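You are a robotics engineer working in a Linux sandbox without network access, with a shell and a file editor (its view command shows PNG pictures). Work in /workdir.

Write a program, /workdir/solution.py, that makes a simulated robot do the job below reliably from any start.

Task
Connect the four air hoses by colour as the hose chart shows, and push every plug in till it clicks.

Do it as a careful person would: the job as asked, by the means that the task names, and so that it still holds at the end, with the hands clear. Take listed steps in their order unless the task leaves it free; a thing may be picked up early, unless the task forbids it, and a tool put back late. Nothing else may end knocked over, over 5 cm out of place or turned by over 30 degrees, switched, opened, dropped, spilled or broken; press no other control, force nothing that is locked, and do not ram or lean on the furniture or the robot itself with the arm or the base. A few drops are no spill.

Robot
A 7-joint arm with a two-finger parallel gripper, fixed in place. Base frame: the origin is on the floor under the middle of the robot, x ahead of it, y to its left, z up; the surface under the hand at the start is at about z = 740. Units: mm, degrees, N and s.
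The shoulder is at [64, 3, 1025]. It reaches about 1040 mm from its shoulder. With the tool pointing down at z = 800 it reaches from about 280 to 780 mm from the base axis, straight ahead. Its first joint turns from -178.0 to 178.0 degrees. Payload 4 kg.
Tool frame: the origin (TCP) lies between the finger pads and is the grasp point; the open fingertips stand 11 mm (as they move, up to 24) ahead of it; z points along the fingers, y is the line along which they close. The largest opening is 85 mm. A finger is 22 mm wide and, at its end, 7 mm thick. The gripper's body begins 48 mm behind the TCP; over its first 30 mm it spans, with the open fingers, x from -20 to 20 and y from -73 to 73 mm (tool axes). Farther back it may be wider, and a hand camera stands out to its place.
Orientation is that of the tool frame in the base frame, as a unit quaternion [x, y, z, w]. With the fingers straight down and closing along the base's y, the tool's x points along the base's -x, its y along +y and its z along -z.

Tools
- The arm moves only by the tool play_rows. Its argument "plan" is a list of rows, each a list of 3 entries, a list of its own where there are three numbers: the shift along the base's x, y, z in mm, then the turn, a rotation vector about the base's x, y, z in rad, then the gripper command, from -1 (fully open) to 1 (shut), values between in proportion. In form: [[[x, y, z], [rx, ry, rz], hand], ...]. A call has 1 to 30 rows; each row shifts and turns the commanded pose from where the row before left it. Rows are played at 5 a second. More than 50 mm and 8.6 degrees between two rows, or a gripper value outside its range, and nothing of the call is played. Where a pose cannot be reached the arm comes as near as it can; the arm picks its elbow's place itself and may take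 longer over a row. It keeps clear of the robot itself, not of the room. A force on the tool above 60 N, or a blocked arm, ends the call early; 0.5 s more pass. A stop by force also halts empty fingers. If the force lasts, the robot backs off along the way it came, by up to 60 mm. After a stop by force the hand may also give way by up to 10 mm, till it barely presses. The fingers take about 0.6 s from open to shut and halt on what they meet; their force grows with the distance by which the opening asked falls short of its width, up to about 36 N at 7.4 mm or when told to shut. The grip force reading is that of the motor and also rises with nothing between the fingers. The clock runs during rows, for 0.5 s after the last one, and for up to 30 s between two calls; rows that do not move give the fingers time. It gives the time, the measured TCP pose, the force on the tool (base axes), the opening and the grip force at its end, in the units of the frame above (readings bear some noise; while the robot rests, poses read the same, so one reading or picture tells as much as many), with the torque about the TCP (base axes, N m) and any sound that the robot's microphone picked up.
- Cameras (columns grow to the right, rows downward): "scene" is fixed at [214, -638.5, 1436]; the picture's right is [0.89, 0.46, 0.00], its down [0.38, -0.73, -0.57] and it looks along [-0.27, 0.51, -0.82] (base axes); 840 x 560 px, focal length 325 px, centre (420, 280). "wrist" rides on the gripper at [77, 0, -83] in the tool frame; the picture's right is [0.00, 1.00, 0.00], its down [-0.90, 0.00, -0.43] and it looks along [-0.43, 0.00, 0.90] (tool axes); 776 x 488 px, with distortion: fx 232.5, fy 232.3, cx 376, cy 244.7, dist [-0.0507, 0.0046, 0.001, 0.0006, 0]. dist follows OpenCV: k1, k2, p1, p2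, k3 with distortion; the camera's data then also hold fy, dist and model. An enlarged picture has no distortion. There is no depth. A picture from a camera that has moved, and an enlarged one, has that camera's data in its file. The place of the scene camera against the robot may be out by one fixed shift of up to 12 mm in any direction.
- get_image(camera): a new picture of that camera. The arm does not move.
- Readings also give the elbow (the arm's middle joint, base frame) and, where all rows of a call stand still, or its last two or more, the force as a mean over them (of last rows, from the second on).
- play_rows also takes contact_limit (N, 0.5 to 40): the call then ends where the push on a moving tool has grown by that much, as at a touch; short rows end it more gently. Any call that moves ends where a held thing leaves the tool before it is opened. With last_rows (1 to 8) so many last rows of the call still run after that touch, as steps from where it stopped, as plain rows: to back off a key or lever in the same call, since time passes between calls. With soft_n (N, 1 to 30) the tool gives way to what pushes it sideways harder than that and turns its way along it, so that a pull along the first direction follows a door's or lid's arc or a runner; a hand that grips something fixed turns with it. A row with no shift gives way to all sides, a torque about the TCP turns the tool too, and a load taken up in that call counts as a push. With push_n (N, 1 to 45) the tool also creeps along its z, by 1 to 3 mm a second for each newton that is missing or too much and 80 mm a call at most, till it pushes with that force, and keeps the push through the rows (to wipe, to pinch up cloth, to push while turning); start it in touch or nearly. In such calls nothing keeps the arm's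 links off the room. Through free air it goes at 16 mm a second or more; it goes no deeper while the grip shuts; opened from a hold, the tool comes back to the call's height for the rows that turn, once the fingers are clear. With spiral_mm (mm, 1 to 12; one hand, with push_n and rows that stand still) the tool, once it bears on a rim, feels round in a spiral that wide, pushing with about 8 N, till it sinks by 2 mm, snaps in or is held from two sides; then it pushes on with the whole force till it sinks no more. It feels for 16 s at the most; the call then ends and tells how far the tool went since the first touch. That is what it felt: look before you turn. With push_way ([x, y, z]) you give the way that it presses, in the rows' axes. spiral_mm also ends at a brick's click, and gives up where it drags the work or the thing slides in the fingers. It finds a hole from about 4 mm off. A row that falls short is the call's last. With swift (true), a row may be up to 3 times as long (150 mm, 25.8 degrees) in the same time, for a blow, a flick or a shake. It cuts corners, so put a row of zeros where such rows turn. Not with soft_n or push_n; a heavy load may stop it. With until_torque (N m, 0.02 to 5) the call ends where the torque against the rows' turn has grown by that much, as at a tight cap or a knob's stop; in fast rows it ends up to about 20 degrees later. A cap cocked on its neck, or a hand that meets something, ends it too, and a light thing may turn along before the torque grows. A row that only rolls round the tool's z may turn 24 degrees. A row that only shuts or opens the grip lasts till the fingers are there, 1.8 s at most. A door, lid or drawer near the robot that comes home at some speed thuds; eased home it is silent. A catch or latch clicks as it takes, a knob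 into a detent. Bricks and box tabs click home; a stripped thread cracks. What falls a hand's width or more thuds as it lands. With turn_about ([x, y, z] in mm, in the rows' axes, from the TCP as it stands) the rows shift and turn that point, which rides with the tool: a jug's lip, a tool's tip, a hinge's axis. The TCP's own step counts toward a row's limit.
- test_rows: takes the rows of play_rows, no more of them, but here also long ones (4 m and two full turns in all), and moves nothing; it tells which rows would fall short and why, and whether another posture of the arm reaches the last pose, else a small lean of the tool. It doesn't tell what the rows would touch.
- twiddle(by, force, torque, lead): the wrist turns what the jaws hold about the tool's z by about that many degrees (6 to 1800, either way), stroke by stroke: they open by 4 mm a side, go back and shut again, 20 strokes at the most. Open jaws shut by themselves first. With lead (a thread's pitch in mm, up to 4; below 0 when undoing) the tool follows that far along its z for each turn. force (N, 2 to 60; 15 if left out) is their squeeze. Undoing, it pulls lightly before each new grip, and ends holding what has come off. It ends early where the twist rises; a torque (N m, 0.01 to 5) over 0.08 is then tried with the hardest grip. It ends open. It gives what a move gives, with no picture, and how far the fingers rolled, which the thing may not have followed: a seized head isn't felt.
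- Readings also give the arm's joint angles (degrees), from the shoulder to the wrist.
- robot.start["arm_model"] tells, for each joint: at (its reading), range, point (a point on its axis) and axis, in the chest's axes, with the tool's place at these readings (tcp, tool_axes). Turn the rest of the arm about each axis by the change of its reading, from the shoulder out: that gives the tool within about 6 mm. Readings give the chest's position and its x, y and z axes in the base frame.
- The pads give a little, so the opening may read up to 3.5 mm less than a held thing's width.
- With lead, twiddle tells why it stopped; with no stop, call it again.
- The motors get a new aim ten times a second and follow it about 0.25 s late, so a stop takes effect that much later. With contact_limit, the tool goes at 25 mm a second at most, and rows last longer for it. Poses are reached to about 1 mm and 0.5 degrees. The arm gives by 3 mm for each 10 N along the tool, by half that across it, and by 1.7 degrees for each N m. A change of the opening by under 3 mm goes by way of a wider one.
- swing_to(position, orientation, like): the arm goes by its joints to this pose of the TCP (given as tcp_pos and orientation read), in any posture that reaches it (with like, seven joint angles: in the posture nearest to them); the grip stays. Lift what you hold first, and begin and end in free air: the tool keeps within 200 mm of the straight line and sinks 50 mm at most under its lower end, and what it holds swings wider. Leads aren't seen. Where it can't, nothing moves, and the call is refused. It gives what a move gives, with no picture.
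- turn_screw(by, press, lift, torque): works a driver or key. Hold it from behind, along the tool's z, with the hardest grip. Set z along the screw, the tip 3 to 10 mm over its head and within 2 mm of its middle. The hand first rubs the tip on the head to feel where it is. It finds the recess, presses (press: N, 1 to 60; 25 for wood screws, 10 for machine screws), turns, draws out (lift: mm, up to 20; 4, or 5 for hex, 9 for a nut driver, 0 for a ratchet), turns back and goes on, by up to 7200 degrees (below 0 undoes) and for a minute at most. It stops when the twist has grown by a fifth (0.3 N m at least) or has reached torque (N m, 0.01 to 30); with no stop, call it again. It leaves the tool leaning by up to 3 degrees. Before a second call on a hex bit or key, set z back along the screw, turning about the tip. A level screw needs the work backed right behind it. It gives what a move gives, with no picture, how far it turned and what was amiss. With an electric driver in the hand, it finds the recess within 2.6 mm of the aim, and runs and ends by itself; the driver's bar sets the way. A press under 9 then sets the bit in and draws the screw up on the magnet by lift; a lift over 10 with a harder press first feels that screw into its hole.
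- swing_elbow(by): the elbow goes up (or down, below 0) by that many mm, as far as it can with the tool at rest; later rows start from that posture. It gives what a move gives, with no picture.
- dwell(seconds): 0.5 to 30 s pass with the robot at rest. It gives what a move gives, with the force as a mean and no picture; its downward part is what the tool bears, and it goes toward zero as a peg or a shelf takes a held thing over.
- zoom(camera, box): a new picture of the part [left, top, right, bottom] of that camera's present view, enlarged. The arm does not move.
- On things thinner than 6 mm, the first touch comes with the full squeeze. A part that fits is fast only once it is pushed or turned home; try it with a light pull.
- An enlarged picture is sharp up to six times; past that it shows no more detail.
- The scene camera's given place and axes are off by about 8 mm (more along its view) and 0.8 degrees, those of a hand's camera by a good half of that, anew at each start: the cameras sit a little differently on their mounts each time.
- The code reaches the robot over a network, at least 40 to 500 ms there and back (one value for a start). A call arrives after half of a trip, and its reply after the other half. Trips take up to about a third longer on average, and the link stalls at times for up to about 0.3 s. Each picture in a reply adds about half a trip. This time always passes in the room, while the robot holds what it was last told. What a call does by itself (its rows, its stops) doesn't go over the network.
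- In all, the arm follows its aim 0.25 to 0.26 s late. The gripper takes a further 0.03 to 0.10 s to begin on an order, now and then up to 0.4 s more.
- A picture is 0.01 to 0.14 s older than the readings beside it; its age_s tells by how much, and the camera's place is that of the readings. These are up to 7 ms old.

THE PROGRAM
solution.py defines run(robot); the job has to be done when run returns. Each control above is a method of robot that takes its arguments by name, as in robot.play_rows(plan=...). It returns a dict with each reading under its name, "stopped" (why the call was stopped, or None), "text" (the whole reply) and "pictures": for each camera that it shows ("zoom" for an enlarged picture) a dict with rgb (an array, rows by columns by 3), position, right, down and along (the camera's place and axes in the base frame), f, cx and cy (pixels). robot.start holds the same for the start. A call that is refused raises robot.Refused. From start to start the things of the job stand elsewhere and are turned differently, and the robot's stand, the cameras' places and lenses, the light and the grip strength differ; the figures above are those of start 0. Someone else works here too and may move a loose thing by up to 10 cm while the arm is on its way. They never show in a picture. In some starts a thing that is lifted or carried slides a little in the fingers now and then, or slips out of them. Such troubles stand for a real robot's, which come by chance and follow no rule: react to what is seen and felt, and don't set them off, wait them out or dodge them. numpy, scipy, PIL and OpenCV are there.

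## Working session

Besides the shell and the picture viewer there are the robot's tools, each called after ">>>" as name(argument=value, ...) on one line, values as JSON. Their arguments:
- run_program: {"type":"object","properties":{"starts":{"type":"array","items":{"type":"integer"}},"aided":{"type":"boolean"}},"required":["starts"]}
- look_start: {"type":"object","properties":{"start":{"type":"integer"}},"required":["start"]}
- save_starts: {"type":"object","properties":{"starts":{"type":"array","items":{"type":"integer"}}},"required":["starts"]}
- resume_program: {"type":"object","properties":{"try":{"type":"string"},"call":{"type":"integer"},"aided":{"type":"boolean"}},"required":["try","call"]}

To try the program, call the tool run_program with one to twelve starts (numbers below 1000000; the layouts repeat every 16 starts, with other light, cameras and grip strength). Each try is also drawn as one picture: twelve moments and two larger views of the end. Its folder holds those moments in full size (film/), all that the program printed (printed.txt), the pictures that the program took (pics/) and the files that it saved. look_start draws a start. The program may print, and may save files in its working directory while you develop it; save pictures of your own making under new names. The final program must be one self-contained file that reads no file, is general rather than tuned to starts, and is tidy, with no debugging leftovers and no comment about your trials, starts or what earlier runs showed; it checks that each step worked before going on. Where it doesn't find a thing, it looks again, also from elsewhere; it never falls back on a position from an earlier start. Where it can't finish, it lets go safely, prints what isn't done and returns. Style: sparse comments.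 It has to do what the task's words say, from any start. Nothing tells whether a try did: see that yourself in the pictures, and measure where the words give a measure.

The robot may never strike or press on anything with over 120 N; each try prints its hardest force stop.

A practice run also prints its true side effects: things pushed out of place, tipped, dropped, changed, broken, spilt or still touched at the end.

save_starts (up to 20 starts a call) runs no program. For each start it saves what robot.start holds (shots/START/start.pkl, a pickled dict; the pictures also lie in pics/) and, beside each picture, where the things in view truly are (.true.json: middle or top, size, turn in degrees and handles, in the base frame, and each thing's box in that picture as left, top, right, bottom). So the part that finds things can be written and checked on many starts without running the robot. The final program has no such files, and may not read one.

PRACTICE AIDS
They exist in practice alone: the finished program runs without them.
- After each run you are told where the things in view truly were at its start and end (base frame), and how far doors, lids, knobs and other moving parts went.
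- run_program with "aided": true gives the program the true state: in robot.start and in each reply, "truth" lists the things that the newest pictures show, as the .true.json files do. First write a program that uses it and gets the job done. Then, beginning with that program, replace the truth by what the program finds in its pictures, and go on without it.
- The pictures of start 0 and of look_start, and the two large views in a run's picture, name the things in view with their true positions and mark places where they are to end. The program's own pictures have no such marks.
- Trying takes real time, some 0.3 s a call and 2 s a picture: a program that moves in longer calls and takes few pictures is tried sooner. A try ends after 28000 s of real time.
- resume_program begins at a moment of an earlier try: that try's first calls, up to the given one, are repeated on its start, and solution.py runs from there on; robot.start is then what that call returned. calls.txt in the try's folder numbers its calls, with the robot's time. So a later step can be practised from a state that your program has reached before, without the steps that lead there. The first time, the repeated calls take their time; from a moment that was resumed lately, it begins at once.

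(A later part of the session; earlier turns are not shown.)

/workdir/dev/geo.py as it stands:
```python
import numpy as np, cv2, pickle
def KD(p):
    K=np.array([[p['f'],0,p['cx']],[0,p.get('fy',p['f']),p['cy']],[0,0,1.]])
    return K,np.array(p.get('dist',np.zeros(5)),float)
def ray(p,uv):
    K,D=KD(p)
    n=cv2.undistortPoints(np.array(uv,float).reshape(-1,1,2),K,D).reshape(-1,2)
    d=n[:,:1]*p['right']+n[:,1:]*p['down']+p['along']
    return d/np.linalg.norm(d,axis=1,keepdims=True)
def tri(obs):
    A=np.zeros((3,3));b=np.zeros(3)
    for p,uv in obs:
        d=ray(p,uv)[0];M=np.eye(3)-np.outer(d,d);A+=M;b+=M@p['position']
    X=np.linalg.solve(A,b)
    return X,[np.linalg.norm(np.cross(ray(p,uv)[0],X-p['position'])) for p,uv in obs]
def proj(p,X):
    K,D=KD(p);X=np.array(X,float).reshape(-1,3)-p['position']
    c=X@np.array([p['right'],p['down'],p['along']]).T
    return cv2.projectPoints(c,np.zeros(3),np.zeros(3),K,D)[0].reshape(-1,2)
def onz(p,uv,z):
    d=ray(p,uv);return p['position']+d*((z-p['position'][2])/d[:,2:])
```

View /workdir/dev/t.png

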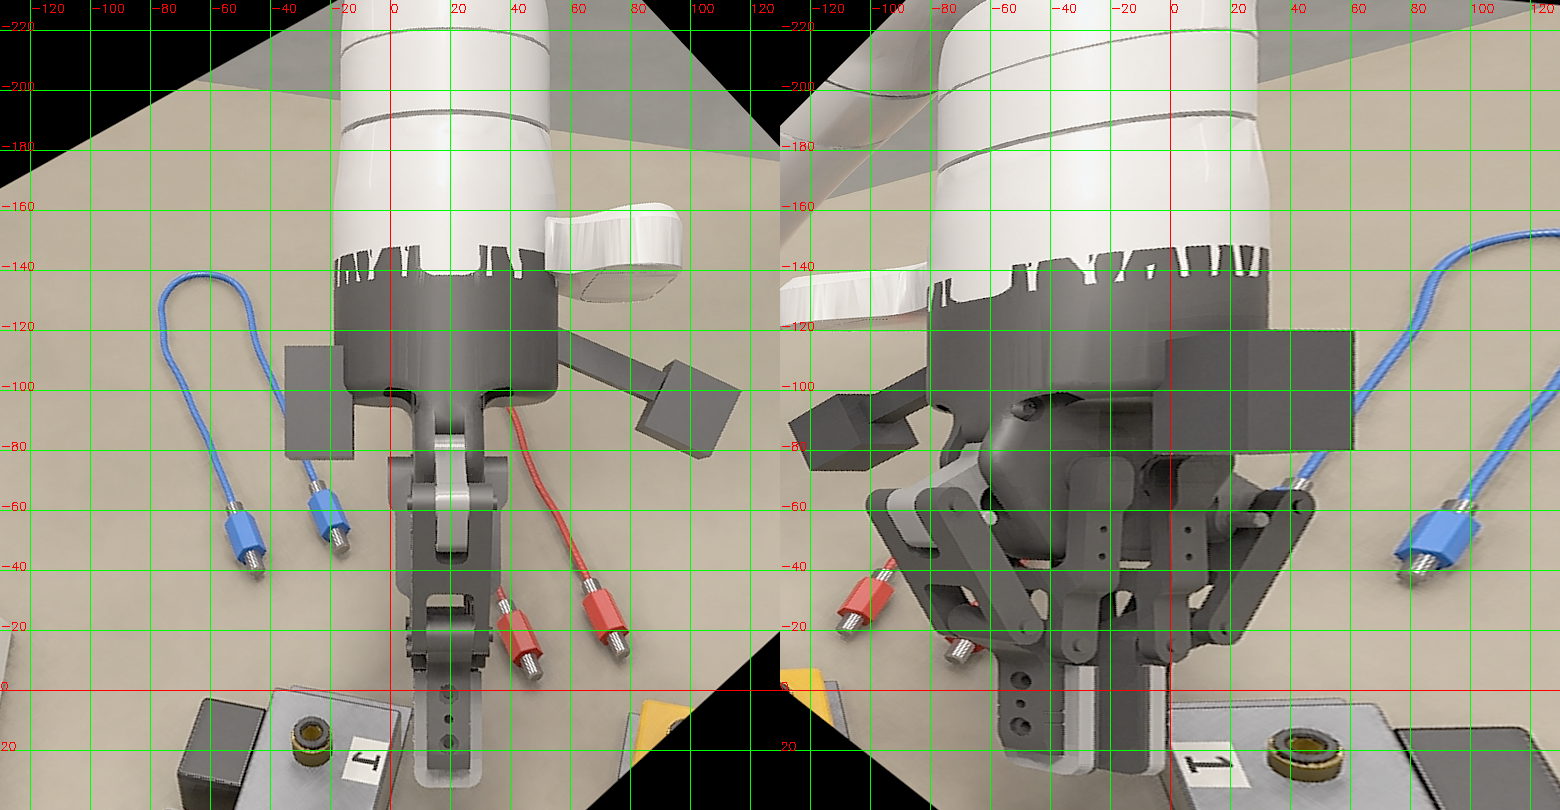

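```bash
cd /workdir; cat > dev/kin.py <<'E'
import numpy as np, cv2, pickle, time
from scipy.spatial.transform import Rotation as Rot
np.set_printoptions(precision=2,suppress=True,linewidth=200)
UP = np.array([0., 0., 1.])

def unit(v):
    v = np.asarray(v, float)
    return v / np.maximum(np.linalg.norm(v, axis=-1, keepdims=True), 1e-9)

def heading(deg):
    a = np.radians(deg)
    return np.array([np.cos(a), np.sin(a), 0.])

def frame(z, x):
    z = unit(z)
    x = unit(np.asarray(x, float) - z * (z @ x))
    return np.column_stack([x, np.cross(z, x), z])

def spin(angle, i, j):
    m = np.zeros(np.shape(angle) + (3, 3))
    m[..., 3 - i - j, 3 - i - j] = 1
    m[..., i, i] = m[..., j, j] = np.cos(angle)
    m[..., j, i] = np.sin(angle)
    m[..., i, j] = -np.sin(angle)
    return m
def rz(a): return spin(a, 0, 1)
def ry(a): return spin(a, 2, 0)
def wrap(d): return (d + 180) % 360 - 180

class Arm:
    def __init__(self, start):
        m = start['arm_model']
        pt = np.array(m['point']) + start['chest position']
        self.shoulder = np.array([pt[0, 0], pt[0, 1], pt[1, 2]])
        self.upper = np.linalg.norm(pt[3] - pt[1])
        self.fore = np.linalg.norm(pt[5] - pt[3])
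        self.hand = np.linalg.norm(np.array(m['tcp']) - m['point'][5])
        self.low, self.high = np.array(m['range']).T

    def forward(self, q):
        q = np.radians(q)
        a = rz(q[..., 0]) @ ry(q[..., 1])
        b = a @ rz(-q[..., 2]) @ ry(q[..., 3])
        c = b @ rz(-q[..., 4]) @ ry(q[..., 5]) @ rz(np.pi - q[..., 6])
        elbow = self.shoulder + self.upper * a[..., 2]
        wrist = elbow + self.fore * b[..., 2]
        return wrist + self.hand * c[..., 2], c, elbow, wrist

    def inverse(self, p, R, swivel=np.arange(-90, 91, 10.)):
        d = p - self.hand * R[:, 2] - self.shoulder
        L = np.linalg.norm(d)
        c4 = (L * L - self.upper ** 2 - self.fore ** 2) / (2 * self.upper * self.fore)
        if abs(c4) >= 1:
            return np.zeros((0, 7))
        d = d / L
        side = unit(np.cross(UP, d))
        sw = np.radians(swivel)[:, None]
        out = np.cos(sw) * np.cross(d, side) + np.sin(sw) * side
        ca = (L * L + self.upper ** 2 - self.fore ** 2) / (2 * L * self.upper)
        u = ca * d + np.sqrt(1 - ca * ca) * out
        q1, q2 = np.arctan2(u[:, 1], u[:, 0]), np.arccos(u[:, 2])
        a = rz(q1) @ ry(q2)
        f = np.einsum('nij,ni->nj', a, L * d - self.upper * u)
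        q3, q4 = -np.arctan2(f[:, 1], f[:, 0]), np.full(len(u), np.arccos(c4))
        m = (a @ rz(-q3) @ ry(q4)).transpose(0, 2, 1) @ R
        q5, q6 = -np.arctan2(m[:, 1, 2], m[:, 0, 2]), np.arccos(np.clip(m[:, 2, 2], -1, 1))
        q7 = np.pi - np.arctan2(m[:, 2, 1], -m[:, 2, 0])
        q = np.degrees(np.column_stack([q1, q2, q3, q4, q5, q6, q7]))
        flip = q * [1, 1, 1, 1, 1, -1, 1] + [0, 0, 0, 0, 180, 0, 180]
        return wrap(np.vstack([q, flip]))

    def slack(self, q):
        return np.minimum(q - self.low, self.high - q).min(-1)
E
python3 - <<'E'
import sys;sys.path.insert(0,'dev')
from kin import *
for s in range(16):
    d=pickle.load(open(f'shots/{s}/start.pkl','rb'))
    a=Arm(d);q=np.array(d['joint angles']);p,R,e,w=a.forward(q)
    R0=Rot.from_quat(d['orientation'])
    Q=a.inverse(np.array(d['tcp_pos']),R0.as_matrix(),np.arange(-90,91,1.))
    print(s,p-d['tcp_pos'],np.degrees((Rot.from_matrix(R)*R0.inv()).magnitude()).round(2),e-d['elbow'],Q[np.abs(Q-q).sum(1).argmin()]-q,a.upper.round(1),a.fore.round(1),a.hand.round(1),a.shoulder)
E
```

```text
0 [ -2.83 -13.78  -8.18] 0.12 [-5.51 -9.96 -2.67] [-131.43   54.38  -89.4    -1.47  -40.04  -16.63   41.43] 420.8 314.4 309.5 [  60.     0.1 1025. ]
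1 [-0.69  2.79  1.47] 0.12 [ 5.43 -0.36 -0.43] [-0.22  0.44 -0.47 -0.44  0.06  0.08 -0.27] 420.8 314.4 309.5 [  59.9    0.  1024.7]
2 [-1.21  0.28 -0.24] 0.1 [3.74 3.51 1.23] [ 0.43  0.04  0.46 -0.1  -0.19 -0.02  0.01] 420.7 314.4 309.5 [  60.     0.  1024.7]
3 [-6.25  0.6   1.55] 0.01 [-3.21  5.8   0.38] [-0.26  0.91 -0.15 -0.82 -0.43  0.01  0.12] 420.7 314.4 309.5 [  60.1    0.1 1024.8]
4 [-0.81 -0.33 -0.69] 0.15 [ 4.18  3.95 -0.27] [ 0.02 -0.07 -0.1  -0.04  0.    0.01 -0.22] 420.8 314.4 309.6 [  60.1    0.1 1024.8]
5 [-8.27  0.82  4.37] 0.15 [-3.42  7.92  1.88] [-0.68  1.31 -0.44 -1.17 -0.68  0.08 -0.05] 420.8 314.4 309.5 [  59.9    0.2 1024.9]
6 [-0.92 -0.09 -0.16] 0.06 [ 2.22  2.32 -2.39] [-0.34 -0.   -0.7  -0.03  0.3   0.03 -0.36] 420.8 314.4 309.5 [  60.2    0.  1024.7]
7 [-1.08 -0.53  0.59] 0.11 [ 0.54  6.34 -0.28] [ 1.43  0.15  1.61 -0.07 -0.33  0.04  0.18] 420.8 314.4 309.5 [  60.     0.2 1024.9]
8 [-1.1  -1.19  0.21] 0.11 [ 4.49  2.84 -1.4 ] [ 0.11  0.02 -0.1   0.01  0.    0.07 -0.21] 420.7 314.4 309.5 [  59.9   -0.2 1024.8]
9 [-7.2   1.    3.85] 0.06 [-5.97  8.31  0.54] [-0.37  1.16 -0.12 -1.04 -0.66  0.1   0.04] 420.8 314.5 309.5 [  60.1   -0.1 1024.8]
10 [-1.42  0.11 -0.47] 0.1 [3.63 0.13 1.79] [ 0.18 -0.06  0.   -0.01  0.   -0.04 -0.18] 420.8 314.4 309.5 [  60.     0.1 1024.8]
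11 [-1.44 -0.22 -0.21] 0.04 [ 4.8   1.54 -0.18] [-0.16  0.02 -0.5  -0.07  0.2   0.05 -0.34] 420.7 314.5 309.5 [  60.1    0.1 1024.6]
12 [-0.27 -0.88  0.24] 0.14 [ 2.8   2.9  -1.54] [ 0.11  0.01  0.    0.03  0.    0.06 -0.21] 420.8 314.4 309.5 [  60.1    0.  1024.7]
13 [-0.98 -0.32 -0.11] 0.02 [ 7.56  1.74 -0.76] [-0.29 -0.01 -0.6  -0.01  0.2   0.02 -0.31] 420.7 314.4 309.5 [  60.     0.2 1025. ]
14 [-1.8   0.26 -0.6 ] 0.14 [4.36 1.12 2.55] [ 0.26 -0.09  0.    0.01 -0.02 -0.02 -0.17] 420.7 314.5 309.5 [  59.9    0.  1024.8]
15 [ -1.92 -11.35  -9.17] 0.07 [-7.03 -8.24 -4.2 ] [-141.84   64.49  -91.36   -1.47  -45.29  -24.54   47.17] 420.9 314.4 309.5 [  60.1    0.  1024.7]
```

```bash
cd /workdir; cat dev/kin.py > solution.py; cat >> solution.py <<'E'
CAM=np.array([77.,0,-83]); LOOK=unit([-0.30,0,0.95])
def run(robot):
    arm=Arm(robot.start); st=[robot.start]; out={}
    def swing(p,R):
        Q=arm.inverse(p,R); q0=np.array(st[0]['joint angles'])
        ok=(arm.slack(Q)>4)
        if not ok.any(): print('no ik'); return False
        Q=Q[ok]; e=arm.forward(Q)[2]
        c=np.abs(Q-q0).sum(1)*0.2+np.abs(Q[:,2])+200*(Q[:,5]<0)
        q=Q[c.argmin()]
        try:
            r=robot.swing_to(position=list(p),orientation=list(Rot.from_matrix(R).as_quat()),like=list(q))
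        except robot.Refused as ex:
            print('refused',ex,q0,q); return False
        print('swing t',r['time_s'],np.array(r['tcp_pos'])-p,np.array(r['joint angles'])-q,q,r['stopped'])
        st[0]=r; return True
    def snap(name,box=None,cam='wrist'):
        r=robot.get_image(camera=cam) if box is None else robot.zoom(camera=cam,box=[int(b) for b in box])
        p=out[name]=list(r['pictures'].values())[0]
        p['tcp']=st[0]['tcp_pos'];p['quat']=st[0]['orientation'];p['truth']=r.get('truth')
    out['start']=robot.start
    p=np.array(robot.start['tcp_pos'])-arm.shoulder
    az=np.degrees(np.arctan2(p[1],p[0]))
    h=heading(az)
    R=frame(h*np.sin(0.7)-UP*np.cos(0.7),h)
    swing(np.array([60,0,1080.])+h*400,R)
    snap('over')
    T=robot.start['truth']
    P={c:np.mean([t['centre'] for t in T if t['name']==c+' hose plug'],0) for c in('red','blue','green','black')}
    c=sum(P.values())/4;c[2]=790
    u=unit(P['red']+P['blue']-P['green']-P['black']); f=np.cross(u,UP)
    az=np.degrees(np.arctan2(f[1],f[0]))
    h=heading(np.degrees(np.arctan2(c[1],c[0]-60)))
    R=frame(h*np.sin(0.7)-UP*np.cos(0.7),h)
    swing(np.array([60,0,1080.])+h*(np.linalg.norm(c[:2])-220),R)
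    snap('over2')
    R=frame(f*np.sin(1.1)-UP*np.cos(1.1),f)
    swing(np.array([c[0],c[1],1000.])-f*30,R)
    snap('chart')
    for i,(yaw,lean,leanaz) in enumerate([(0,20,0),(90,30,60),(-90,30,-60),(150,20,0),(-70,15,90)]):
        z=heading(az+leanaz)*np.sin(np.radians(lean))-UP*np.cos(np.radians(lean))
        R=frame(z,heading(az+yaw))
        p=c-R@(CAM+LOOK*270)
        if swing(p,R):
            snap(f'v{i}',[376-170,0,376+170,320])
    snap('last')
    pickle.dump(out,open('out.pkl','wb'))
E
```

```text
(no output)
```

>>> run_program(starts=[0,1,5,12], aided=true)

```text
start 0: the program ran to its end; ended at 72 s after 16 calls; force stops 0; side effects: none; picture: runs/006_start0/film.png
truly, at the start (base frame, mm): blue air hose middle [580.0, -82.0, 743.0]; blue hose plug middle [516.0, -185.0, 747.0], turned 56.0 degrees; blue hose plug middle [558.0, -201.0, 747.0], turned 77.0 degrees; red air hose middle [586.0, -14.0, 744.0]; red hose plug middle [480.0, -72.0, 747.0], turned 113.0 degrees; red hose plug middle [509.0, -107.0, 747.0], turned -156.0 degrees; green air hose middle [99.0, -559.0, 743.0]; green hose plug middle [89.0, -439.0, 747.0], turned 92.0 degrees; green hose plug middle [133.0, -444.0, 747.0], turned 29.0 degrees; black air hose middle [150.0, -646.0, 752.0]; black hose plug middle [185.0, -531.0, 747.0], turned 160.0 degrees; black hose plug middle [217.0, -548.0, 747.0], turned 151.0 degrees
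truly, at the end (base frame, mm): blue air hose middle [580.0, -82.0, 743.0]; blue hose plug middle [516.0, -185.0, 747.0], turned 56.0 degrees; blue hose plug middle [558.0, -201.0, 747.0], turned 77.0 degrees; red air hose middle [586.0, -14.0, 744.0]; red hose plug middle [480.0, -72.0, 747.0], turned 113.0 degrees; red hose plug middle [509.0, -107.0, 747.0], turned -156.0 degrees; green air hose middle [99.0, -559.0, 743.0]; green hose plug middle [89.0, -439.0, 747.0], turned 92.0 degrees; green hose plug middle [133.0, -444.0, 747.0], turned 29.0 degrees; black air hose middle [150.0, -646.0, 752.0]; black hose plug middle [185.0, -531.0, 747.0], turned 160.0 degrees; black hose plug middle [217.0, -548.0, 747.0], turned 151.0 degrees; hose chart middle [581.0, -562.0, 873.0], turned -121.0 degrees
swing t 5.8 [-0.4  -0.22  0.2 ] [1.3  1.13 6.25 1.11 0.78 3.63 2.82] [ 97.6   28.37 129.95 124.69 -56.18  48.27  57.38] None
swing t 9.6 [ 0.32 -0.13 -0.1 ] [-33.59   5.02   4.59   0.39  -3.62  26.07  27.15] [ 74.69  43.38 170.91 135.61 -39.78  63.43  58.95] None
no ik
swing t 18.9 [0.57 0.16 0.08] [12.47 -0.26 13.2   0.33 -1.41  0.13  1.95] [-50.77   2.06   0.   127.27  -3.29  30.77   7.45] None
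swing t 27.4 [0.19 0.23 0.02] [-0.39  0.01 -0.3  -0.05  0.23  0.12 -0.39] [-83.31  19.59   0.   112.45 -35.83  57.88 153.29] None
swing t 43.9 [-0.35  0.29 -0.08] [ 3.17 -0.03  3.9   0.11 -0.91 -0.67  1.15] [ -14.17   16.83    0.    116.79   38.11   54.07 -150.35] None
swing t 60.4 [-0.63  0.32 -0.09] [-3.9   0.05 -3.6  -0.07 -0.19  0.12  0.5 ] [-50.4    1.35   0.   128.67  -3.11  30.08 155.4 ] None
swing t 71.6 [-0.34 -0.17 -0.38] [ 0.94 -0.01  1.7   0.17 -0.75  0.1   0.97] [-65.64  24.11   0.    94.93 -15.35  66.9  -42.77] None

start 1: the program ran to its end; ended at 55 s after 17 calls; force stops 0; side effects: none; picture: runs/006_start1/film.png
truly, at the start (base frame, mm): blue air hose middle [546.0, -340.0, 743.0]; blue hose plug middle [431.0, -376.0, 747.0], turned 28.0 degrees; blue hose plug middle [452.0, -416.0, 747.0], turned 28.0 degrees; red air hose middle [513.0, -196.0, 743.0]; red hose plug middle [464.0, -305.0, 747.0], turned 112.0 degrees; red hose plug middle [497.0, -315.0, 747.0], turned 58.0 degrees; green air hose middle [248.0, -724.0, 743.0]; green hose plug middle [247.0, -604.0, 747.0], turned -1.0 degrees; green hose plug middle [292.0, -612.0, 747.0], turned -100.0 degrees; black air hose middle [75.0, -696.0, 743.0]; black hose plug middle [184.0, -644.0, 747.0], turned -50.0 degrees; black hose plug middle [195.0, -688.0, 747.0], turned 80.0 degrees
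truly, at the end (base frame, mm): blue air hose middle [546.0, -340.0, 743.0]; blue hose plug middle [431.0, -376.0, 747.0], turned 28.0 degrees; blue hose plug middle [452.0, -416.0, 747.0], turned 28.0 degrees; red air hose middle [513.0, -196.0, 743.0]; red hose plug middle [464.0, -305.0, 747.0], turned 112.0 degrees; red hose plug middle [497.0, -315.0, 747.0], turned 58.0 degrees; green air hose middle [248.0, -724.0, 743.0]; green hose plug middle [247.0, -604.0, 747.0], turned -1.0 degrees; green hose plug middle [292.0, -612.0, 747.0], turned -100.0 degrees; black hose plug middle [184.0, -644.0, 747.0], turned -50.0 degrees; hose chart middle [609.0, -632.0, 873.0], turned -137.0 degrees
swing t 7.3 [-0.39  0.2   0.2 ] [ 1.63 -0.02  4.65 -1.34  2.67 -2.45  0.79] [-168.73   55.72 -136.75  124.64   74.93   93.25  -78.19] None
swing t 9.8 [0.22 0.08 0.  ] [ 2.01 -0.21  5.11 -1.22  2.82 -2.38  0.95] [-130.61   50.01 -136.71  126.32   70.68   83.98  -76.55] None
swing t 14.0 [-0.5  -0.05  0.  ] [ 1.65  4.14  0.19 -1.33 -1.23  2.39  4.25] [-133.05   54.26  -86.29  129.73  141.03   25.91  -90.85] None
swing t 23.0 [0.27 0.05 0.58] [ 0.32  0.05  0.5  -0.28  0.11  0.43 -0.04] [-67.82  22.15   0.   100.18 -14.51  40.87  38.24] None
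swing t 29.3 [ 0.04 -0.24 -0.18] [-1.05 -0.13 -1.8   0.21  1.33 -0.71 -0.71] [-83.95  43.53   0.    68.69 -29.63  77.91 147.41] None
swing t 43.6 [-0.32 -0.13 -0.48] [ 2.37  0.01  3.7  -0.1  -2.43 -0.97  2.69] [ -38.87   23.69    0.    105.6    40.23   42.27 -122.39] None
swing t 47.8 [ 0.05 -0.53  1.01] [-0.29 -0.7  -0.17  0.44  0.52  0.17  0.13] [ -51.01   22.8    23.37  101.86  -28.92   43.23 -160.43] None
swing t 54.9 [-0.14 -0.02 -0.08] [ 0.23 -0.06  0.9   0.22 -0.6  -0.1   0.36] [-71.03  49.26   0.    48.58 -12.7   90.2  -36.66] None

start 5: the program ran to its end; ended at 80 s after 16 calls; force stops 0; side effects: none; picture: runs/006_start5/film.png
truly, at the start (base frame, mm): blue air hose middle [537.0, 265.0, 743.0]; blue hose plug middle [545.0, 144.0, 747.0], turned 91.0 degrees; blue hose plug middle [588.0, 156.0, 747.0], turned 114.0 degrees; red air hose middle [457.0, 209.0, 743.0]; red hose plug middle [391.0, 109.0, 747.0], turned 94.0 degrees; red hose plug middle [432.0, 91.0, 747.0], turned 62.0 degrees; green air hose middle [508.0, -375.0, 743.0]; green hose plug middle [424.0, -302.0, 747.0], turned 70.0 degrees; green hose plug middle [453.0, -260.0, 747.0], turned 105.0 degrees; black air hose middle [482.0, -481.0, 743.0]; black hose plug middle [440.0, -367.0, 747.0], turned 54.0 degrees; black hose plug middle [498.0, -359.0, 747.0], turned -82.0 degrees; hose chart middle [733.0, -226.0, 873.0], turned -104.0 degrees
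truly, at the end (base frame, mm): blue air hose middle [537.0, 265.0, 743.0]; blue hose plug middle [545.0, 144.0, 747.0], turned 91.0 degrees; blue hose plug middle [588.0, 156.0, 747.0], turned 114.0 degrees; red air hose middle [457.0, 209.0, 743.0]; red hose plug middle [391.0, 109.0, 747.0], turned 94.0 degrees; red hose plug middle [432.0, 91.0, 747.0], turned 62.0 degrees; green air hose middle [508.0, -375.0, 743.0]; green hose plug middle [424.0, -302.0, 747.0], turned 70.0 degrees; green hose plug middle [453.0, -260.0, 747.0], turned 105.0 degrees; black air hose middle [482.0, -481.0, 743.0]; black hose plug middle [440.0, -367.0, 747.0], turned 54.0 degrees; black hose plug middle [498.0, -359.0, 747.0], turned -82.0 degrees; hose chart middle [733.0, -226.0, 873.0], turned -104.0 degrees
swing t 11.6 [ 0.07 -0.1   0.2 ] [2.73 0.19 6.01 1.35 2.15 2.1  1.22] [ 75.67  34.01 129.09 124.65 -62.15  56.7   63.68] None
swing t 14.8 [-0.07 -0.19  0.1 ] [1.37 0.39 6.25 0.27 4.19 2.35 1.79] [ 85.33  45.21 163.95 134.93 -49.79  76.55  74.91] None
no ik
swing t 24.4 [ 0.68 -0.07 -0.32] [11.25 -0.1  12.3   0.17 -2.05  0.41  2.73] [-18.95   2.9    0.   126.33  -9.35  31.69  21.57] None
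swing t 32.6 [-0.44  0.27  0.02] [-2.08  0.11 -2.6  -0.11  1.09 -0.35 -1.22] [-47.02  22.59   0.   107.51 -33.69  61.65 155.62] None
swing t 49.4 [0.19 0.09 0.02] [ 2.19  0.01  2.7   0.09 -0.42 -0.42  0.56] [  20.71   14.39    0.    120.41   40.42   50.22 -146.76] None
swing t 66.8 [ 0.37 -0.11  0.11] [-2.62 -0.07 -2.5   0.03  0.09 -0.18 -0.13] [-18.88   2.17   0.   127.77  -9.49  30.98 170.13] None
swing t 78.9 [ 0.07 -0.09  0.02] [ 0.56 -0.01  1.3   0.01 -0.77  0.22  0.89] [-29.46  26.01   0.    91.79 -14.53  69.28 -38.39] None

start 12: the program ran to its end; ended at 73 s after 17 calls; force stops 0; side effects: none; picture: runs/006_start12/film.png
truly, at the start (base frame, mm): blue air hose middle [872.0, -208.0, 743.0]; blue hose plug middle [772.0, -275.0, 747.0], turned 46.0 degrees; blue hose plug middle [804.0, -307.0, 747.0], turned 45.0 degrees; red air hose middle [749.0, -59.0, 743.0]; red hose plug middle [669.0, -150.0, 747.0], turned 85.0 degrees; red hose plug middle [708.0, -173.0, 747.0], turned 57.0 degrees; green air hose middle [209.0, -552.0, 743.0]; green hose plug middle [239.0, -435.0, 747.0], turned 63.0 degrees; green hose plug middle [280.0, -454.0, 747.0], turned 30.0 degrees; black air hose middle [288.0, -724.0, 743.0]; black hose plug middle [360.0, -628.0, 747.0], turned 40.0 degrees; black hose plug middle [390.0, -661.0, 747.0], turned 8.0 degrees
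truly, at the end (base frame, mm): blue air hose middle [872.0, -208.0, 743.0]; blue hose plug middle [772.0, -275.0, 747.0], turned 46.0 degrees; blue hose plug middle [804.0, -307.0, 747.0], turned 45.0 degrees; red air hose middle [749.0, -59.0, 743.0]; red hose plug middle [669.0, -150.0, 747.0], turned 85.0 degrees; red hose plug middle [708.0, -173.0, 747.0], turned 57.0 degrees; green air hose middle [209.0, -552.0, 743.0]; green hose plug middle [239.0, -435.0, 747.0], turned 63.0 degrees; green hose plug middle [280.0, -454.0, 747.0], turned 30.0 degrees; black air hose middle [288.0, -724.0, 743.0]; black hose plug middle [360.0, -628.0, 747.0], turned 40.0 degrees; black hose plug middle [390.0, -661.0, 747.0], turned 8.0 degrees; hose chart middle [689.0, -636.0, 873.0], turned -137.0 degrees
swing t 6.5 [-0.08 -0.32 -0.5 ] [ 2.05 -0.11  5.24 -1.15  2.5  -2.67  0.75] [-124.85   45.21 -131.44  124.65   70.     74.57  -72.25] None
swing t 8.5 [0.74 0.24 0.3 ] [ 4.82  2.11  4.17 -1.6   3.31  1.29 -0.52] [-115.82   39.99 -122.57  120.9    69.59   65.01  -67.18] None
swing t 15.1 [0.34 0.14 0.5 ] [-0.17 -0.17 -0.2  -0.34 -0.72 -0.66  0.88] [ -26.53   22.47    0.    127.84  139.82   37.86 -158.98] None
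swing t 23.2 [-0.01  0.    0.38] [ 0.72 -0.02  1.1  -0.19 -0.59  0.2   0.59] [-34.72  25.22   0.    95.19   9.39  40.9  -24.29] None
swing t 31.9 [-0.07  0.38  0.02] [-0.98  0.07 -1.3  -0.02  0.82 -0.3  -0.4 ] [-60.82  30.33   0.    93.92 -37.22  50.   124.6 ] None
swing t 46.4 [0.09 0.35 0.12] [ 1.4   0.1   3.1  -0.35 -2.29 -0.39  1.72] [ -16.4    43.7     0.     68.35   31.09   74.19 -140.52] None
swing t 60.9 [ 0.11 -0.34  0.11] [-0.96  0.14 -1.   -0.19  0.35  0.15 -0.15] [-34.14  24.66   0.    96.69   9.85  40.05 123.15] None
swing t 71.7 [-0.34 -0.24 -0.18] [ 0.9   0.06  2.4  -0.09 -1.74  0.53  1.3 ] [-51.8   42.84   0.    61.29 -15.46  76.07 -66.7 ] None
```

```bash
cd /workdir; python3 - <<'E'
import sys;sys.path.insert(0,'dev')
from geo import *
rows=[]
for s in (0,1,5,12):
    o=pickle.load(open(f'runs/006_start{s}/out.pkl','rb'))
    rows.append(np.hstack([cv2.resize(o[k]['rgb'][:,:,::-1],(517,325),interpolation=cv2.INTER_AREA) for k in('over','chart','v1')]))
cv2.imwrite('dev/t.png',np.vstack(rows))
E
```

```text
(no output)
```

View /workdir/dev/t.png

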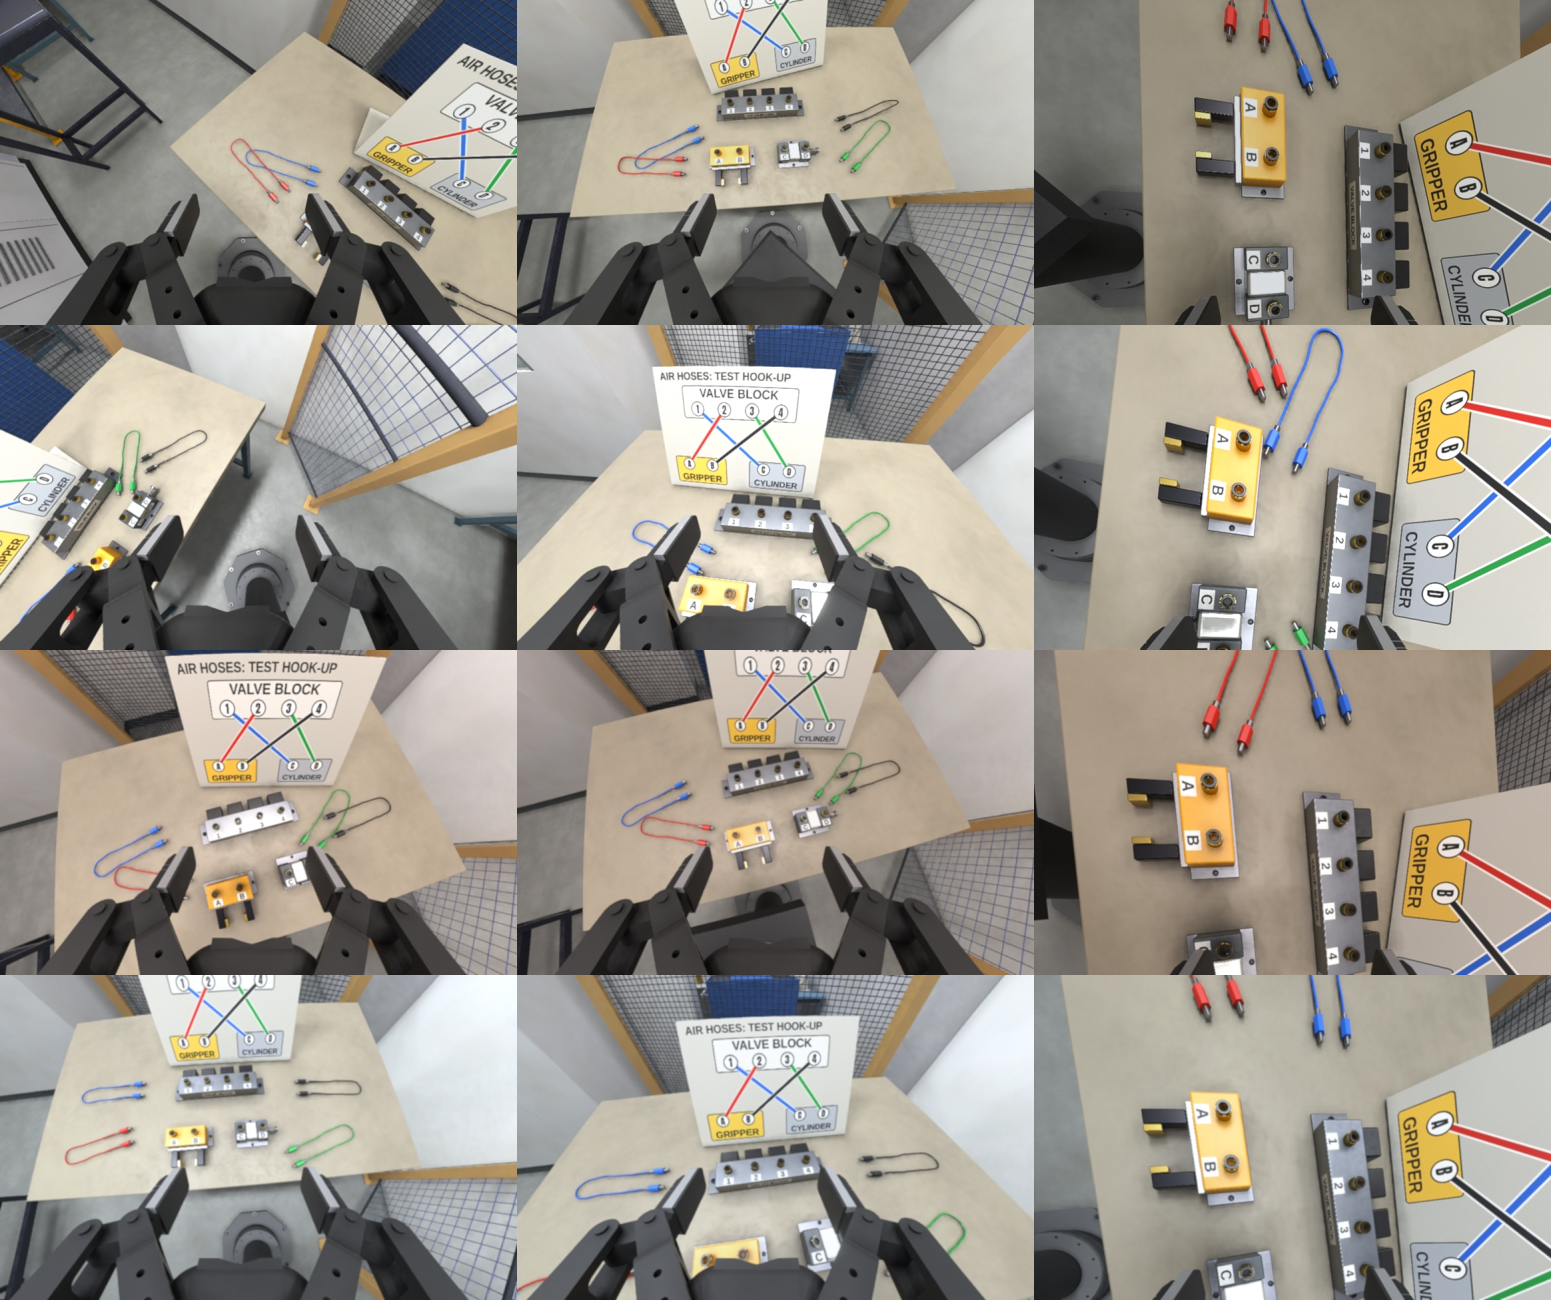

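```bash
cd /workdir; cat >> dev/geo.py <<'E'
def rect(p,c,z,half,res,u=np.array([1.,0,0])):
    v=np.array([-u[1],u[0],0])
    hx,hy=(half,half) if np.isscalar(half) else half
    a,b=np.meshgrid(np.arange(-hx,hx+1e-6,res),np.arange(-hy,hy+1e-6,res))
    X=np.array([c[0],c[1],z])+a[...,None]*u-b[...,None]*v
    uv=proj(p,X.reshape(-1,3)).reshape(*a.shape,2).astype(np.float32)
    return cv2.remap(p['rgb'],uv[...,0],uv[...,1],cv2.INTER_CUBIC)
E
python3 - <<'E'
import sys;sys.path.insert(0,'dev')
from geo import *
o=pickle.load(open(f'runs/006_start0/out.pkl','rb'))
P=[(418.2,-198.5),(376.1,-241.7),(287.1,-328.5),(245.6,-372.2),(506,-335),(464,-378),(421.7,-420.6),(378.8,-463.9)]
im=np.vstack([np.hstack([rect(o[f'v{i}'],c,792,20,0.25) for c in P]) for i in range(5)])
cv2.imwrite('dev/t.png',im[:,:,::-1])
print(o['v0']['f'],o['v0']['rgb'].shape)
E
```

```text
327.4 (487, 776, 3)
```

View /workdir/dev/t.png

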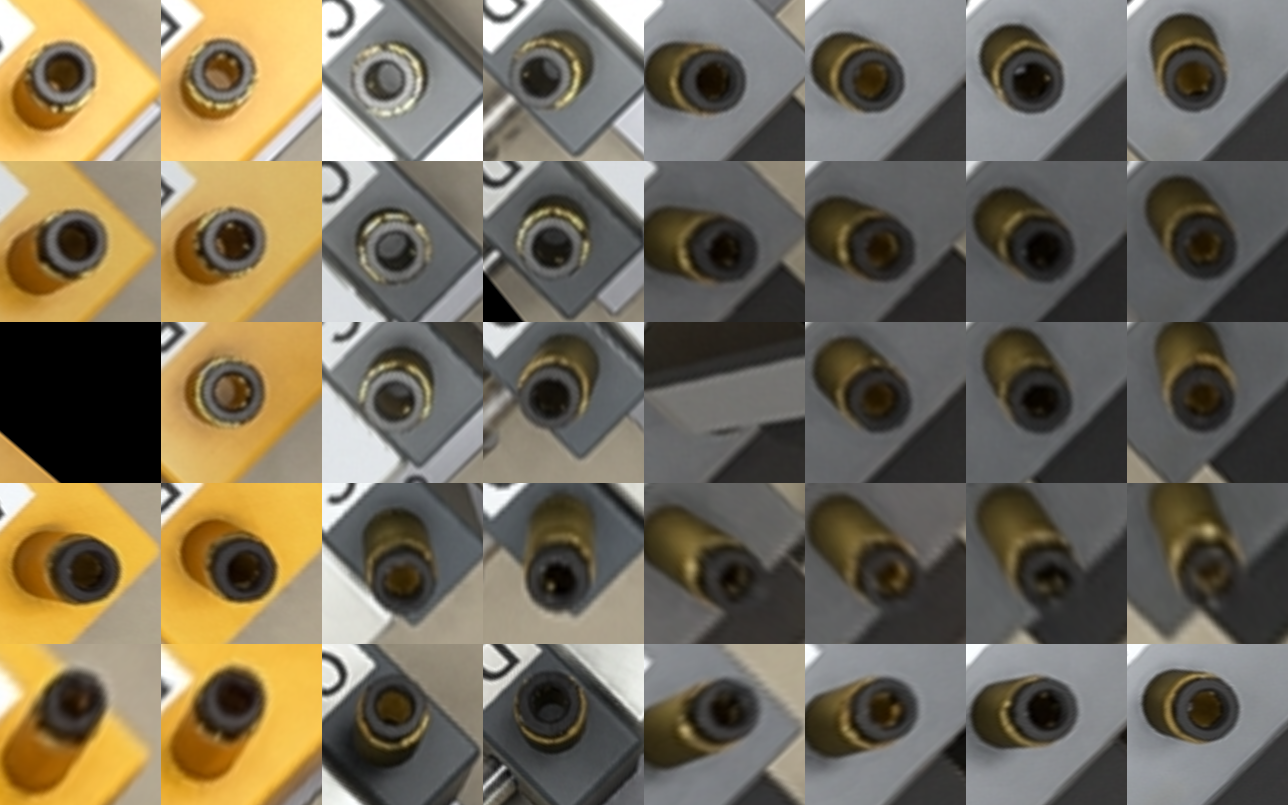

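```bash
cd /workdir; cat > dev/t1.py <<'E'
import sys;sys.path.insert(0,'dev')
from geo import *
from scipy import ndimage as ndi
def ringmap(im,res,radii=(4.4,7.7),sig=0.6,eps=0.02):
    f=np.log(im.astype(np.float32)+12)
    f=cv2.GaussianBlur(f,(0,0),sig/res)
    gx=cv2.Sobel(f,-1,1,0)/(8*res);gy=cv2.Sobel(f,-1,0,1)/(8*res)
    a=(gx*gx-gy*gy).mean(2);b=(2*gx*gy).mean(2);n=(gx*gx+gy*gy).mean(2)+eps**2
    k=int(10/res);x,y=np.meshgrid(np.arange(-k,k+1)*res,np.arange(-k,k+1)*res)
    r=np.hypot(x,y);t=np.arctan2(y,x)
    w=sum(np.exp(-0.5*((r-q)/0.5)**2)/q for q in radii);w/=w.sum()
    return cv2.filter2D(a/n,-1,(w*np.cos(2*t)).astype(np.float32))+cv2.filter2D(b/n,-1,(w*np.sin(2*t)).astype(np.float32))
rows=[]
for s in (0,1,5,12):
    o=pickle.load(open(f'runs/006_start{s}/out.pkl','rb'))
    T=o['start']['truth']
    P={c:np.mean([t['centre'] for t in T if t['name']==c+' hose plug'],0) for c in('red','blue','green','black')}
    c=sum(P.values())/4;u=P['red']+P['blue']-P['green']-P['black'];u[2]=0;u/=-np.linalg.norm(u)
    row=[]
    for v in ('v0','v4'):
        im=rect(o[v],c,792,(190,150),0.5,u)
        S=ringmap(im,0.5)
        ys,xs=np.nonzero((S==ndi.maximum_filter(S,21))&(S>0.3))
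        k=np.argsort(-S[ys,xs])[:16]
        im=im[:,:,::-1].copy()
        for x,y in zip(xs[k],ys[k]):
            cv2.circle(im,(x,y),15,(0,0,255),1);cv2.putText(im,'%d'%(100*S[y,x]),(x+15,y),0,0.7,(255,0,255),2)
        row.append(cv2.resize(im,None,fx=.5,fy=.5,interpolation=cv2.INTER_AREA))
    rows.append(np.vstack(row))
cv2.imwrite('dev/t.png',np.hstack(rows))
E
python3 dev/t1.py
```

```text
(no output)
```

View /workdir/dev/t.png

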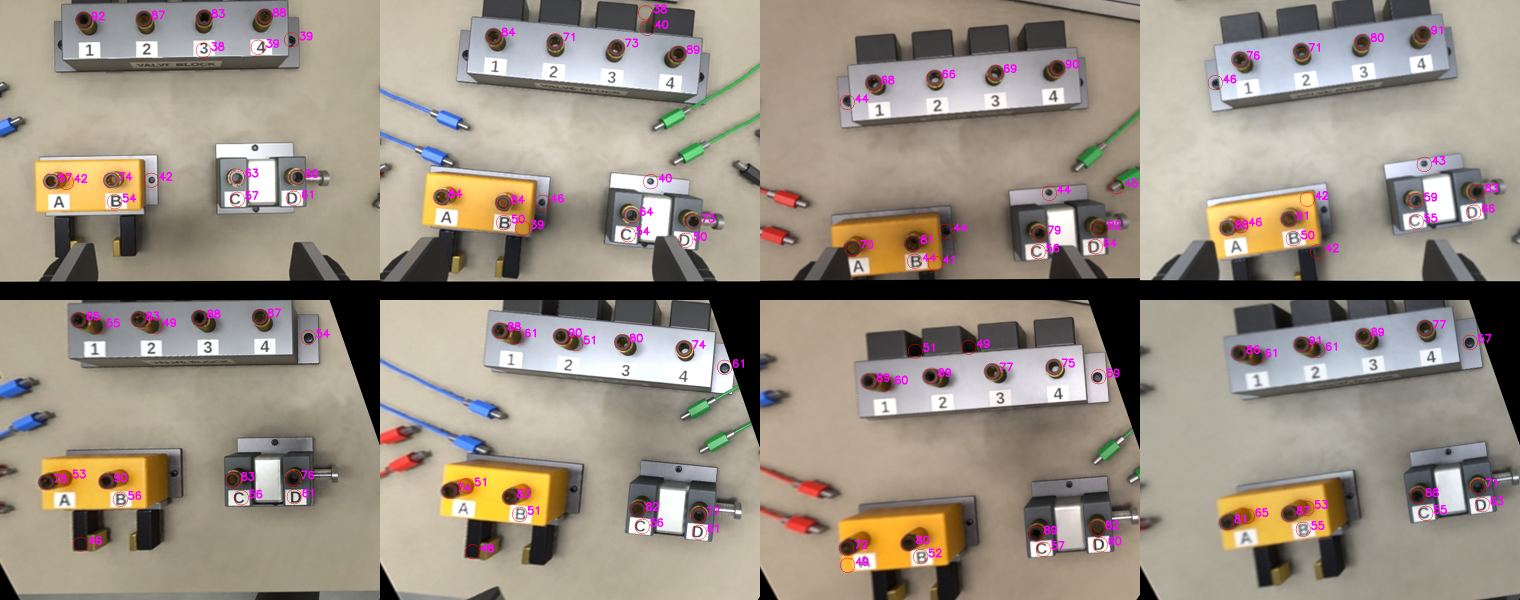

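```bash
cd /workdir; cat > dev/t2.py <<'E'
import sys;sys.path.insert(0,'dev')
from geo import *
from scipy import ndimage as ndi
from scipy.optimize import least_squares
from scipy.spatial.transform import Rotation as Rot
np.set_printoptions(precision=2,suppress=True,linewidth=200)
exec(open('dev/t1.py').read().split('rows=[]')[0])
def corr(p,d):
    M=np.column_stack([p['right'],p['down'],p['along']]);q=dict(p)
    q['position']=p['position']+M@d[:3];M=M@Rot.from_rotvec(d[3:6]).as_matrix()
    q['right'],q['down'],q['along']=M.T
    return q
def fine(p,c,search):
    res=0.2;h=search+10
    im=rect(p,c,c[2],h,res);S=ringmap(im,res,sig=0.4)
    k=int(10/res);S=S[k:-k,k:-k]
    y,x=np.unravel_index(S.argmax(),S.shape)
    return np.array([c[0]-search+x*res,c[1]+search-y*res,c[2]]),S.max()
for s in (0,1,5,12):
    o=pickle.load(open(f'runs/006_start{s}/out.pkl','rb'))
    T=o['start']['truth']
    P={c:np.mean([t['centre'] for t in T if t['name']==c+' hose plug'],0) for c in('red','blue','green','black')}
    c=sum(P.values())/4;u=P['red']+P['blue']-P['green']-P['black'];u[2]=0;u/=-np.linalg.norm(u);v=np.array([-u[1],u[0],0])
    im=rect(o['v0'],c,792,(190,150),0.5,u);S=ringmap(im,0.5)
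    g=cv2.dilate(cv2.blur(im.min(2),(3,3)),np.ones((1,1)))
    g=cv2.blur(im.min(2),(31,31)).astype(float)
    S=S-0.3*(g>120)
    ys,xs=np.nonzero((S==ndi.maximum_filter(S,81))&(S>0.25));k=np.argsort(-S[ys,xs])[:8]
    X=np.array([np.array([c[0],c[1],792])+u*(x*.5-190)-v*(y*.5-150) for x,y in zip(xs[k],ys[k])])
    X=X[np.argsort(X@u+1000*((X-c)@v>0))]
    d=np.zeros(6)
    for it,search in enumerate((8,3,2)):
        obs=[]
        for i in range(5):
            p=corr(o[f'v{i}'],d)
            for j in range(8):
                ray_=X[j]-p['position'];el=-ray_[2]/np.linalg.norm(ray_)
                Y,sc=fine(p,X[j],search)
                if sc>0.55 and el>0.7: obs.append((i,j,proj(p,Y)[0]))
        def f(x):
            V=[corr(o[f'v{i}'],x[:6]) for i in range(5)];Y=x[6:].reshape(-1,3)
            pr=[proj(p,Y) for p in V]
            return np.concatenate([pr[i][j]-uv for i,j,uv in obs]+[x[:3]/30,x[3:6]/0.03,(Y[:,2]-Y[:,2].mean())*2])
        r=least_squares(f,np.r_[d,X.ravel()],loss='soft_l1',f_scale=0.5)
        d=r.x[:6];X=r.x[6:].reshape(-1,3)
    e=r.fun[:2*len(obs)]
    print(s,len(obs),'rms px',e.std().round(2),'d',d[:3],np.degrees(d[3:]),'z',X[:,2].mean().round(2),'gaps',np.linalg.norm(np.diff(X,axis=0),axis=1),'sd',np.sqrt(np.diag(np.linalg.inv(r.jac.T@r.jac)))[[0,1,2,6,7,8]]*e.std())
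    a=(X[7]-X[4])/np.linalg.norm(X[7]-X[4]);b=np.array([-a[1],a[0],0]);print((np.c_[(X-X[4])@a,(X-X[4])@b])[:4].ravel())
    np.save(f'dev/ports{s}.npy',X);np.save(f'dev/d{s}.npy',d)
    p=corr(o['v0'],d);ims=[]
    for t in T:
        if 'plug' in t['name']:
            im=rect(p,t['centre'],747,30,0.4)[:,:,::-1].copy();cv2.circle(im,(75,75),2,(255,255,255),-1);cv2.circle(im,(75,75),int(23/.4),(255,255,255),1);ims.append(im)
    cv2.imwrite(f'dev/p{s}.png',np.hstack(ims))
cv2.imwrite('dev/t.png',np.vstack([cv2.imread(f'dev/p{s}.png') for s in (0,1,5,12)]))
E
python3 dev/t2.py
```

```text
0 31 rms px 0.53 d [-1.12 -3.28 -2.56] [-0.44  0.04 -0.08] z 796.51 gaps [ 59.7  124.76  60.12 262.94  59.29  59.84  59.87] sd [ 0.66  2.25 15.94  4.79  7.02  0.57]
[ -35.7  -159.16   24.   -159.24  148.76 -158.83  208.88 -159.71]
1 32 rms px 0.33 d [ 9.4   1.91 -2.42] [-0.36 -0.07 -0.01] z 796.8 gaps [ 61.84 128.04  61.67 270.31  61.21  60.95  61.88] sd [0.53 1.55 9.56 1.36 4.41 0.36]
[ -36.63 -163.98   25.21 -164.    153.24 -163.92  214.91 -163.95]
5 33 rms px 0.52 d [ 0.08 -1.9  -8.22] [-0.27  0.2   0.03] z 797.19 gaps [ 62.05 129.45  61.73 273.37  61.92  62.42  62.19] sd [ 0.71  2.48 17.68  5.86  6.96  0.5 ]
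[ -35.57 -166.33   26.48 -165.74  155.93 -165.96  217.65 -165.4 ]
12 31 rms px 0.44 d [ 4.14  2.21 -2.87] [ 0.4   0.43 -0.01] z 797.45 gaps [ 61.44 127.95  61.17 270.46  61.48  61.48  61.42] sd [ 0.55  2.07 12.82  1.69  5.68  0.46]
[ -35.1  -164.15   26.33 -163.94  154.28 -163.72  215.44 -163.51]
```

View /workdir/dev/t.png

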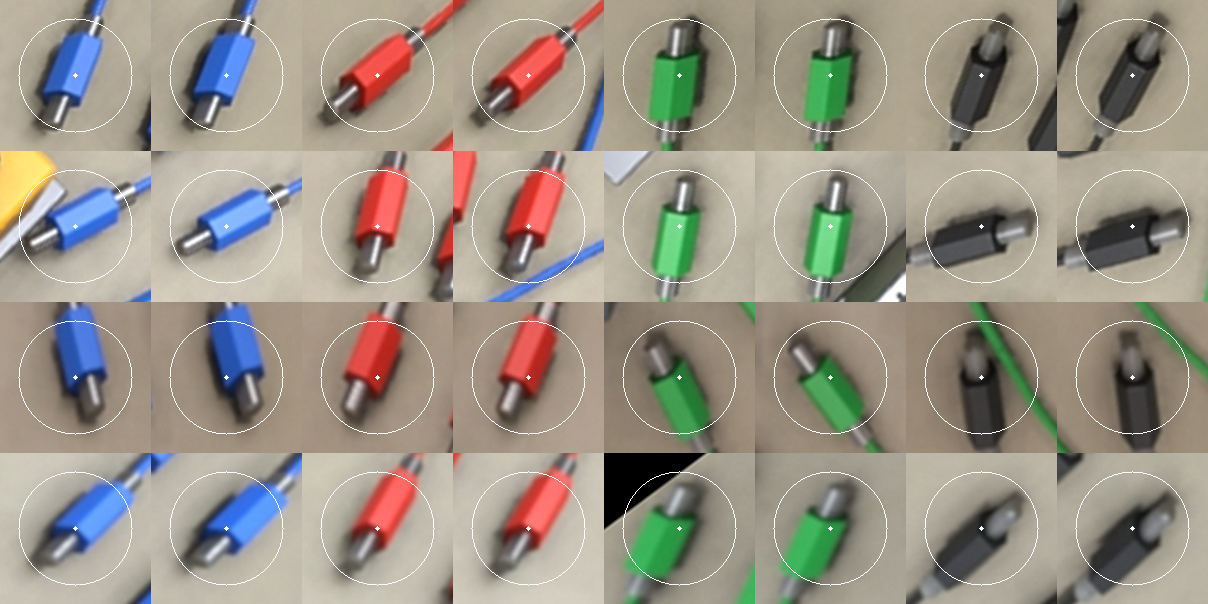

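```bash
cd /workdir; sed -i 's|(Y\[:,2\]-Y\[:,2\].mean())\*2\])|(Y[:,2]-Y[:,2].mean())*2,(np.linalg.norm(np.diff(Y,axis=0),axis=1)[[0,2,4,5,6]]-60)*3,[(np.linalg.norm(Y[7]-Y[4])-180)*10]])|' dev/t2.py; python3 dev/t2.py
```

```text
0 31 rms px 0.64 d [-1.3  -2.6  -3.59] [-0.33  0.06  0.01] z 796.62 gaps [ 59.96 125.38  60.1  264.2   59.96  60.01  60.03] sd [0.77 1.13 0.76 1.03 0.68 0.54]
[ -35.42 -160.02   24.54 -160.07  149.92 -159.6   210.02 -160.3 ]
1 33 rms px 0.38 d [9.66 1.26 3.66] [-0.32 -0.15 -0.05] z 796.74 gaps [ 60.03 125.29  60.07 264.26  59.99  59.94  60.07] sd [0.47 0.59 0.38 0.58 0.24 0.29]
[ -35.17 -160.32   24.85 -160.39  150.15 -160.17  210.21 -160.13]
5 33 rms px 0.48 d [-0.18 -3.08  1.12] [-0.27  0.27 -0.07] z 797.17 gaps [ 59.96 124.83  59.94 264.06  59.99  60.03  59.99] sd [0.61 0.69 0.43 0.58 0.49 0.37]
[ -34.5  -160.52   25.46 -159.92  150.29 -160.27  210.23 -159.78]
12 31 rms px 0.43 d [4.07 1.32 3.35] [0.41 0.42 0.06] z 797.37 gaps [ 60.02 124.86  59.93 264.12  60.    60.    60.  ] sd [0.48 0.76 0.43 0.74 0.29 0.35]
[ -34.51 -160.31   25.51 -160.11  150.36 -160.02  210.29 -159.81]
```

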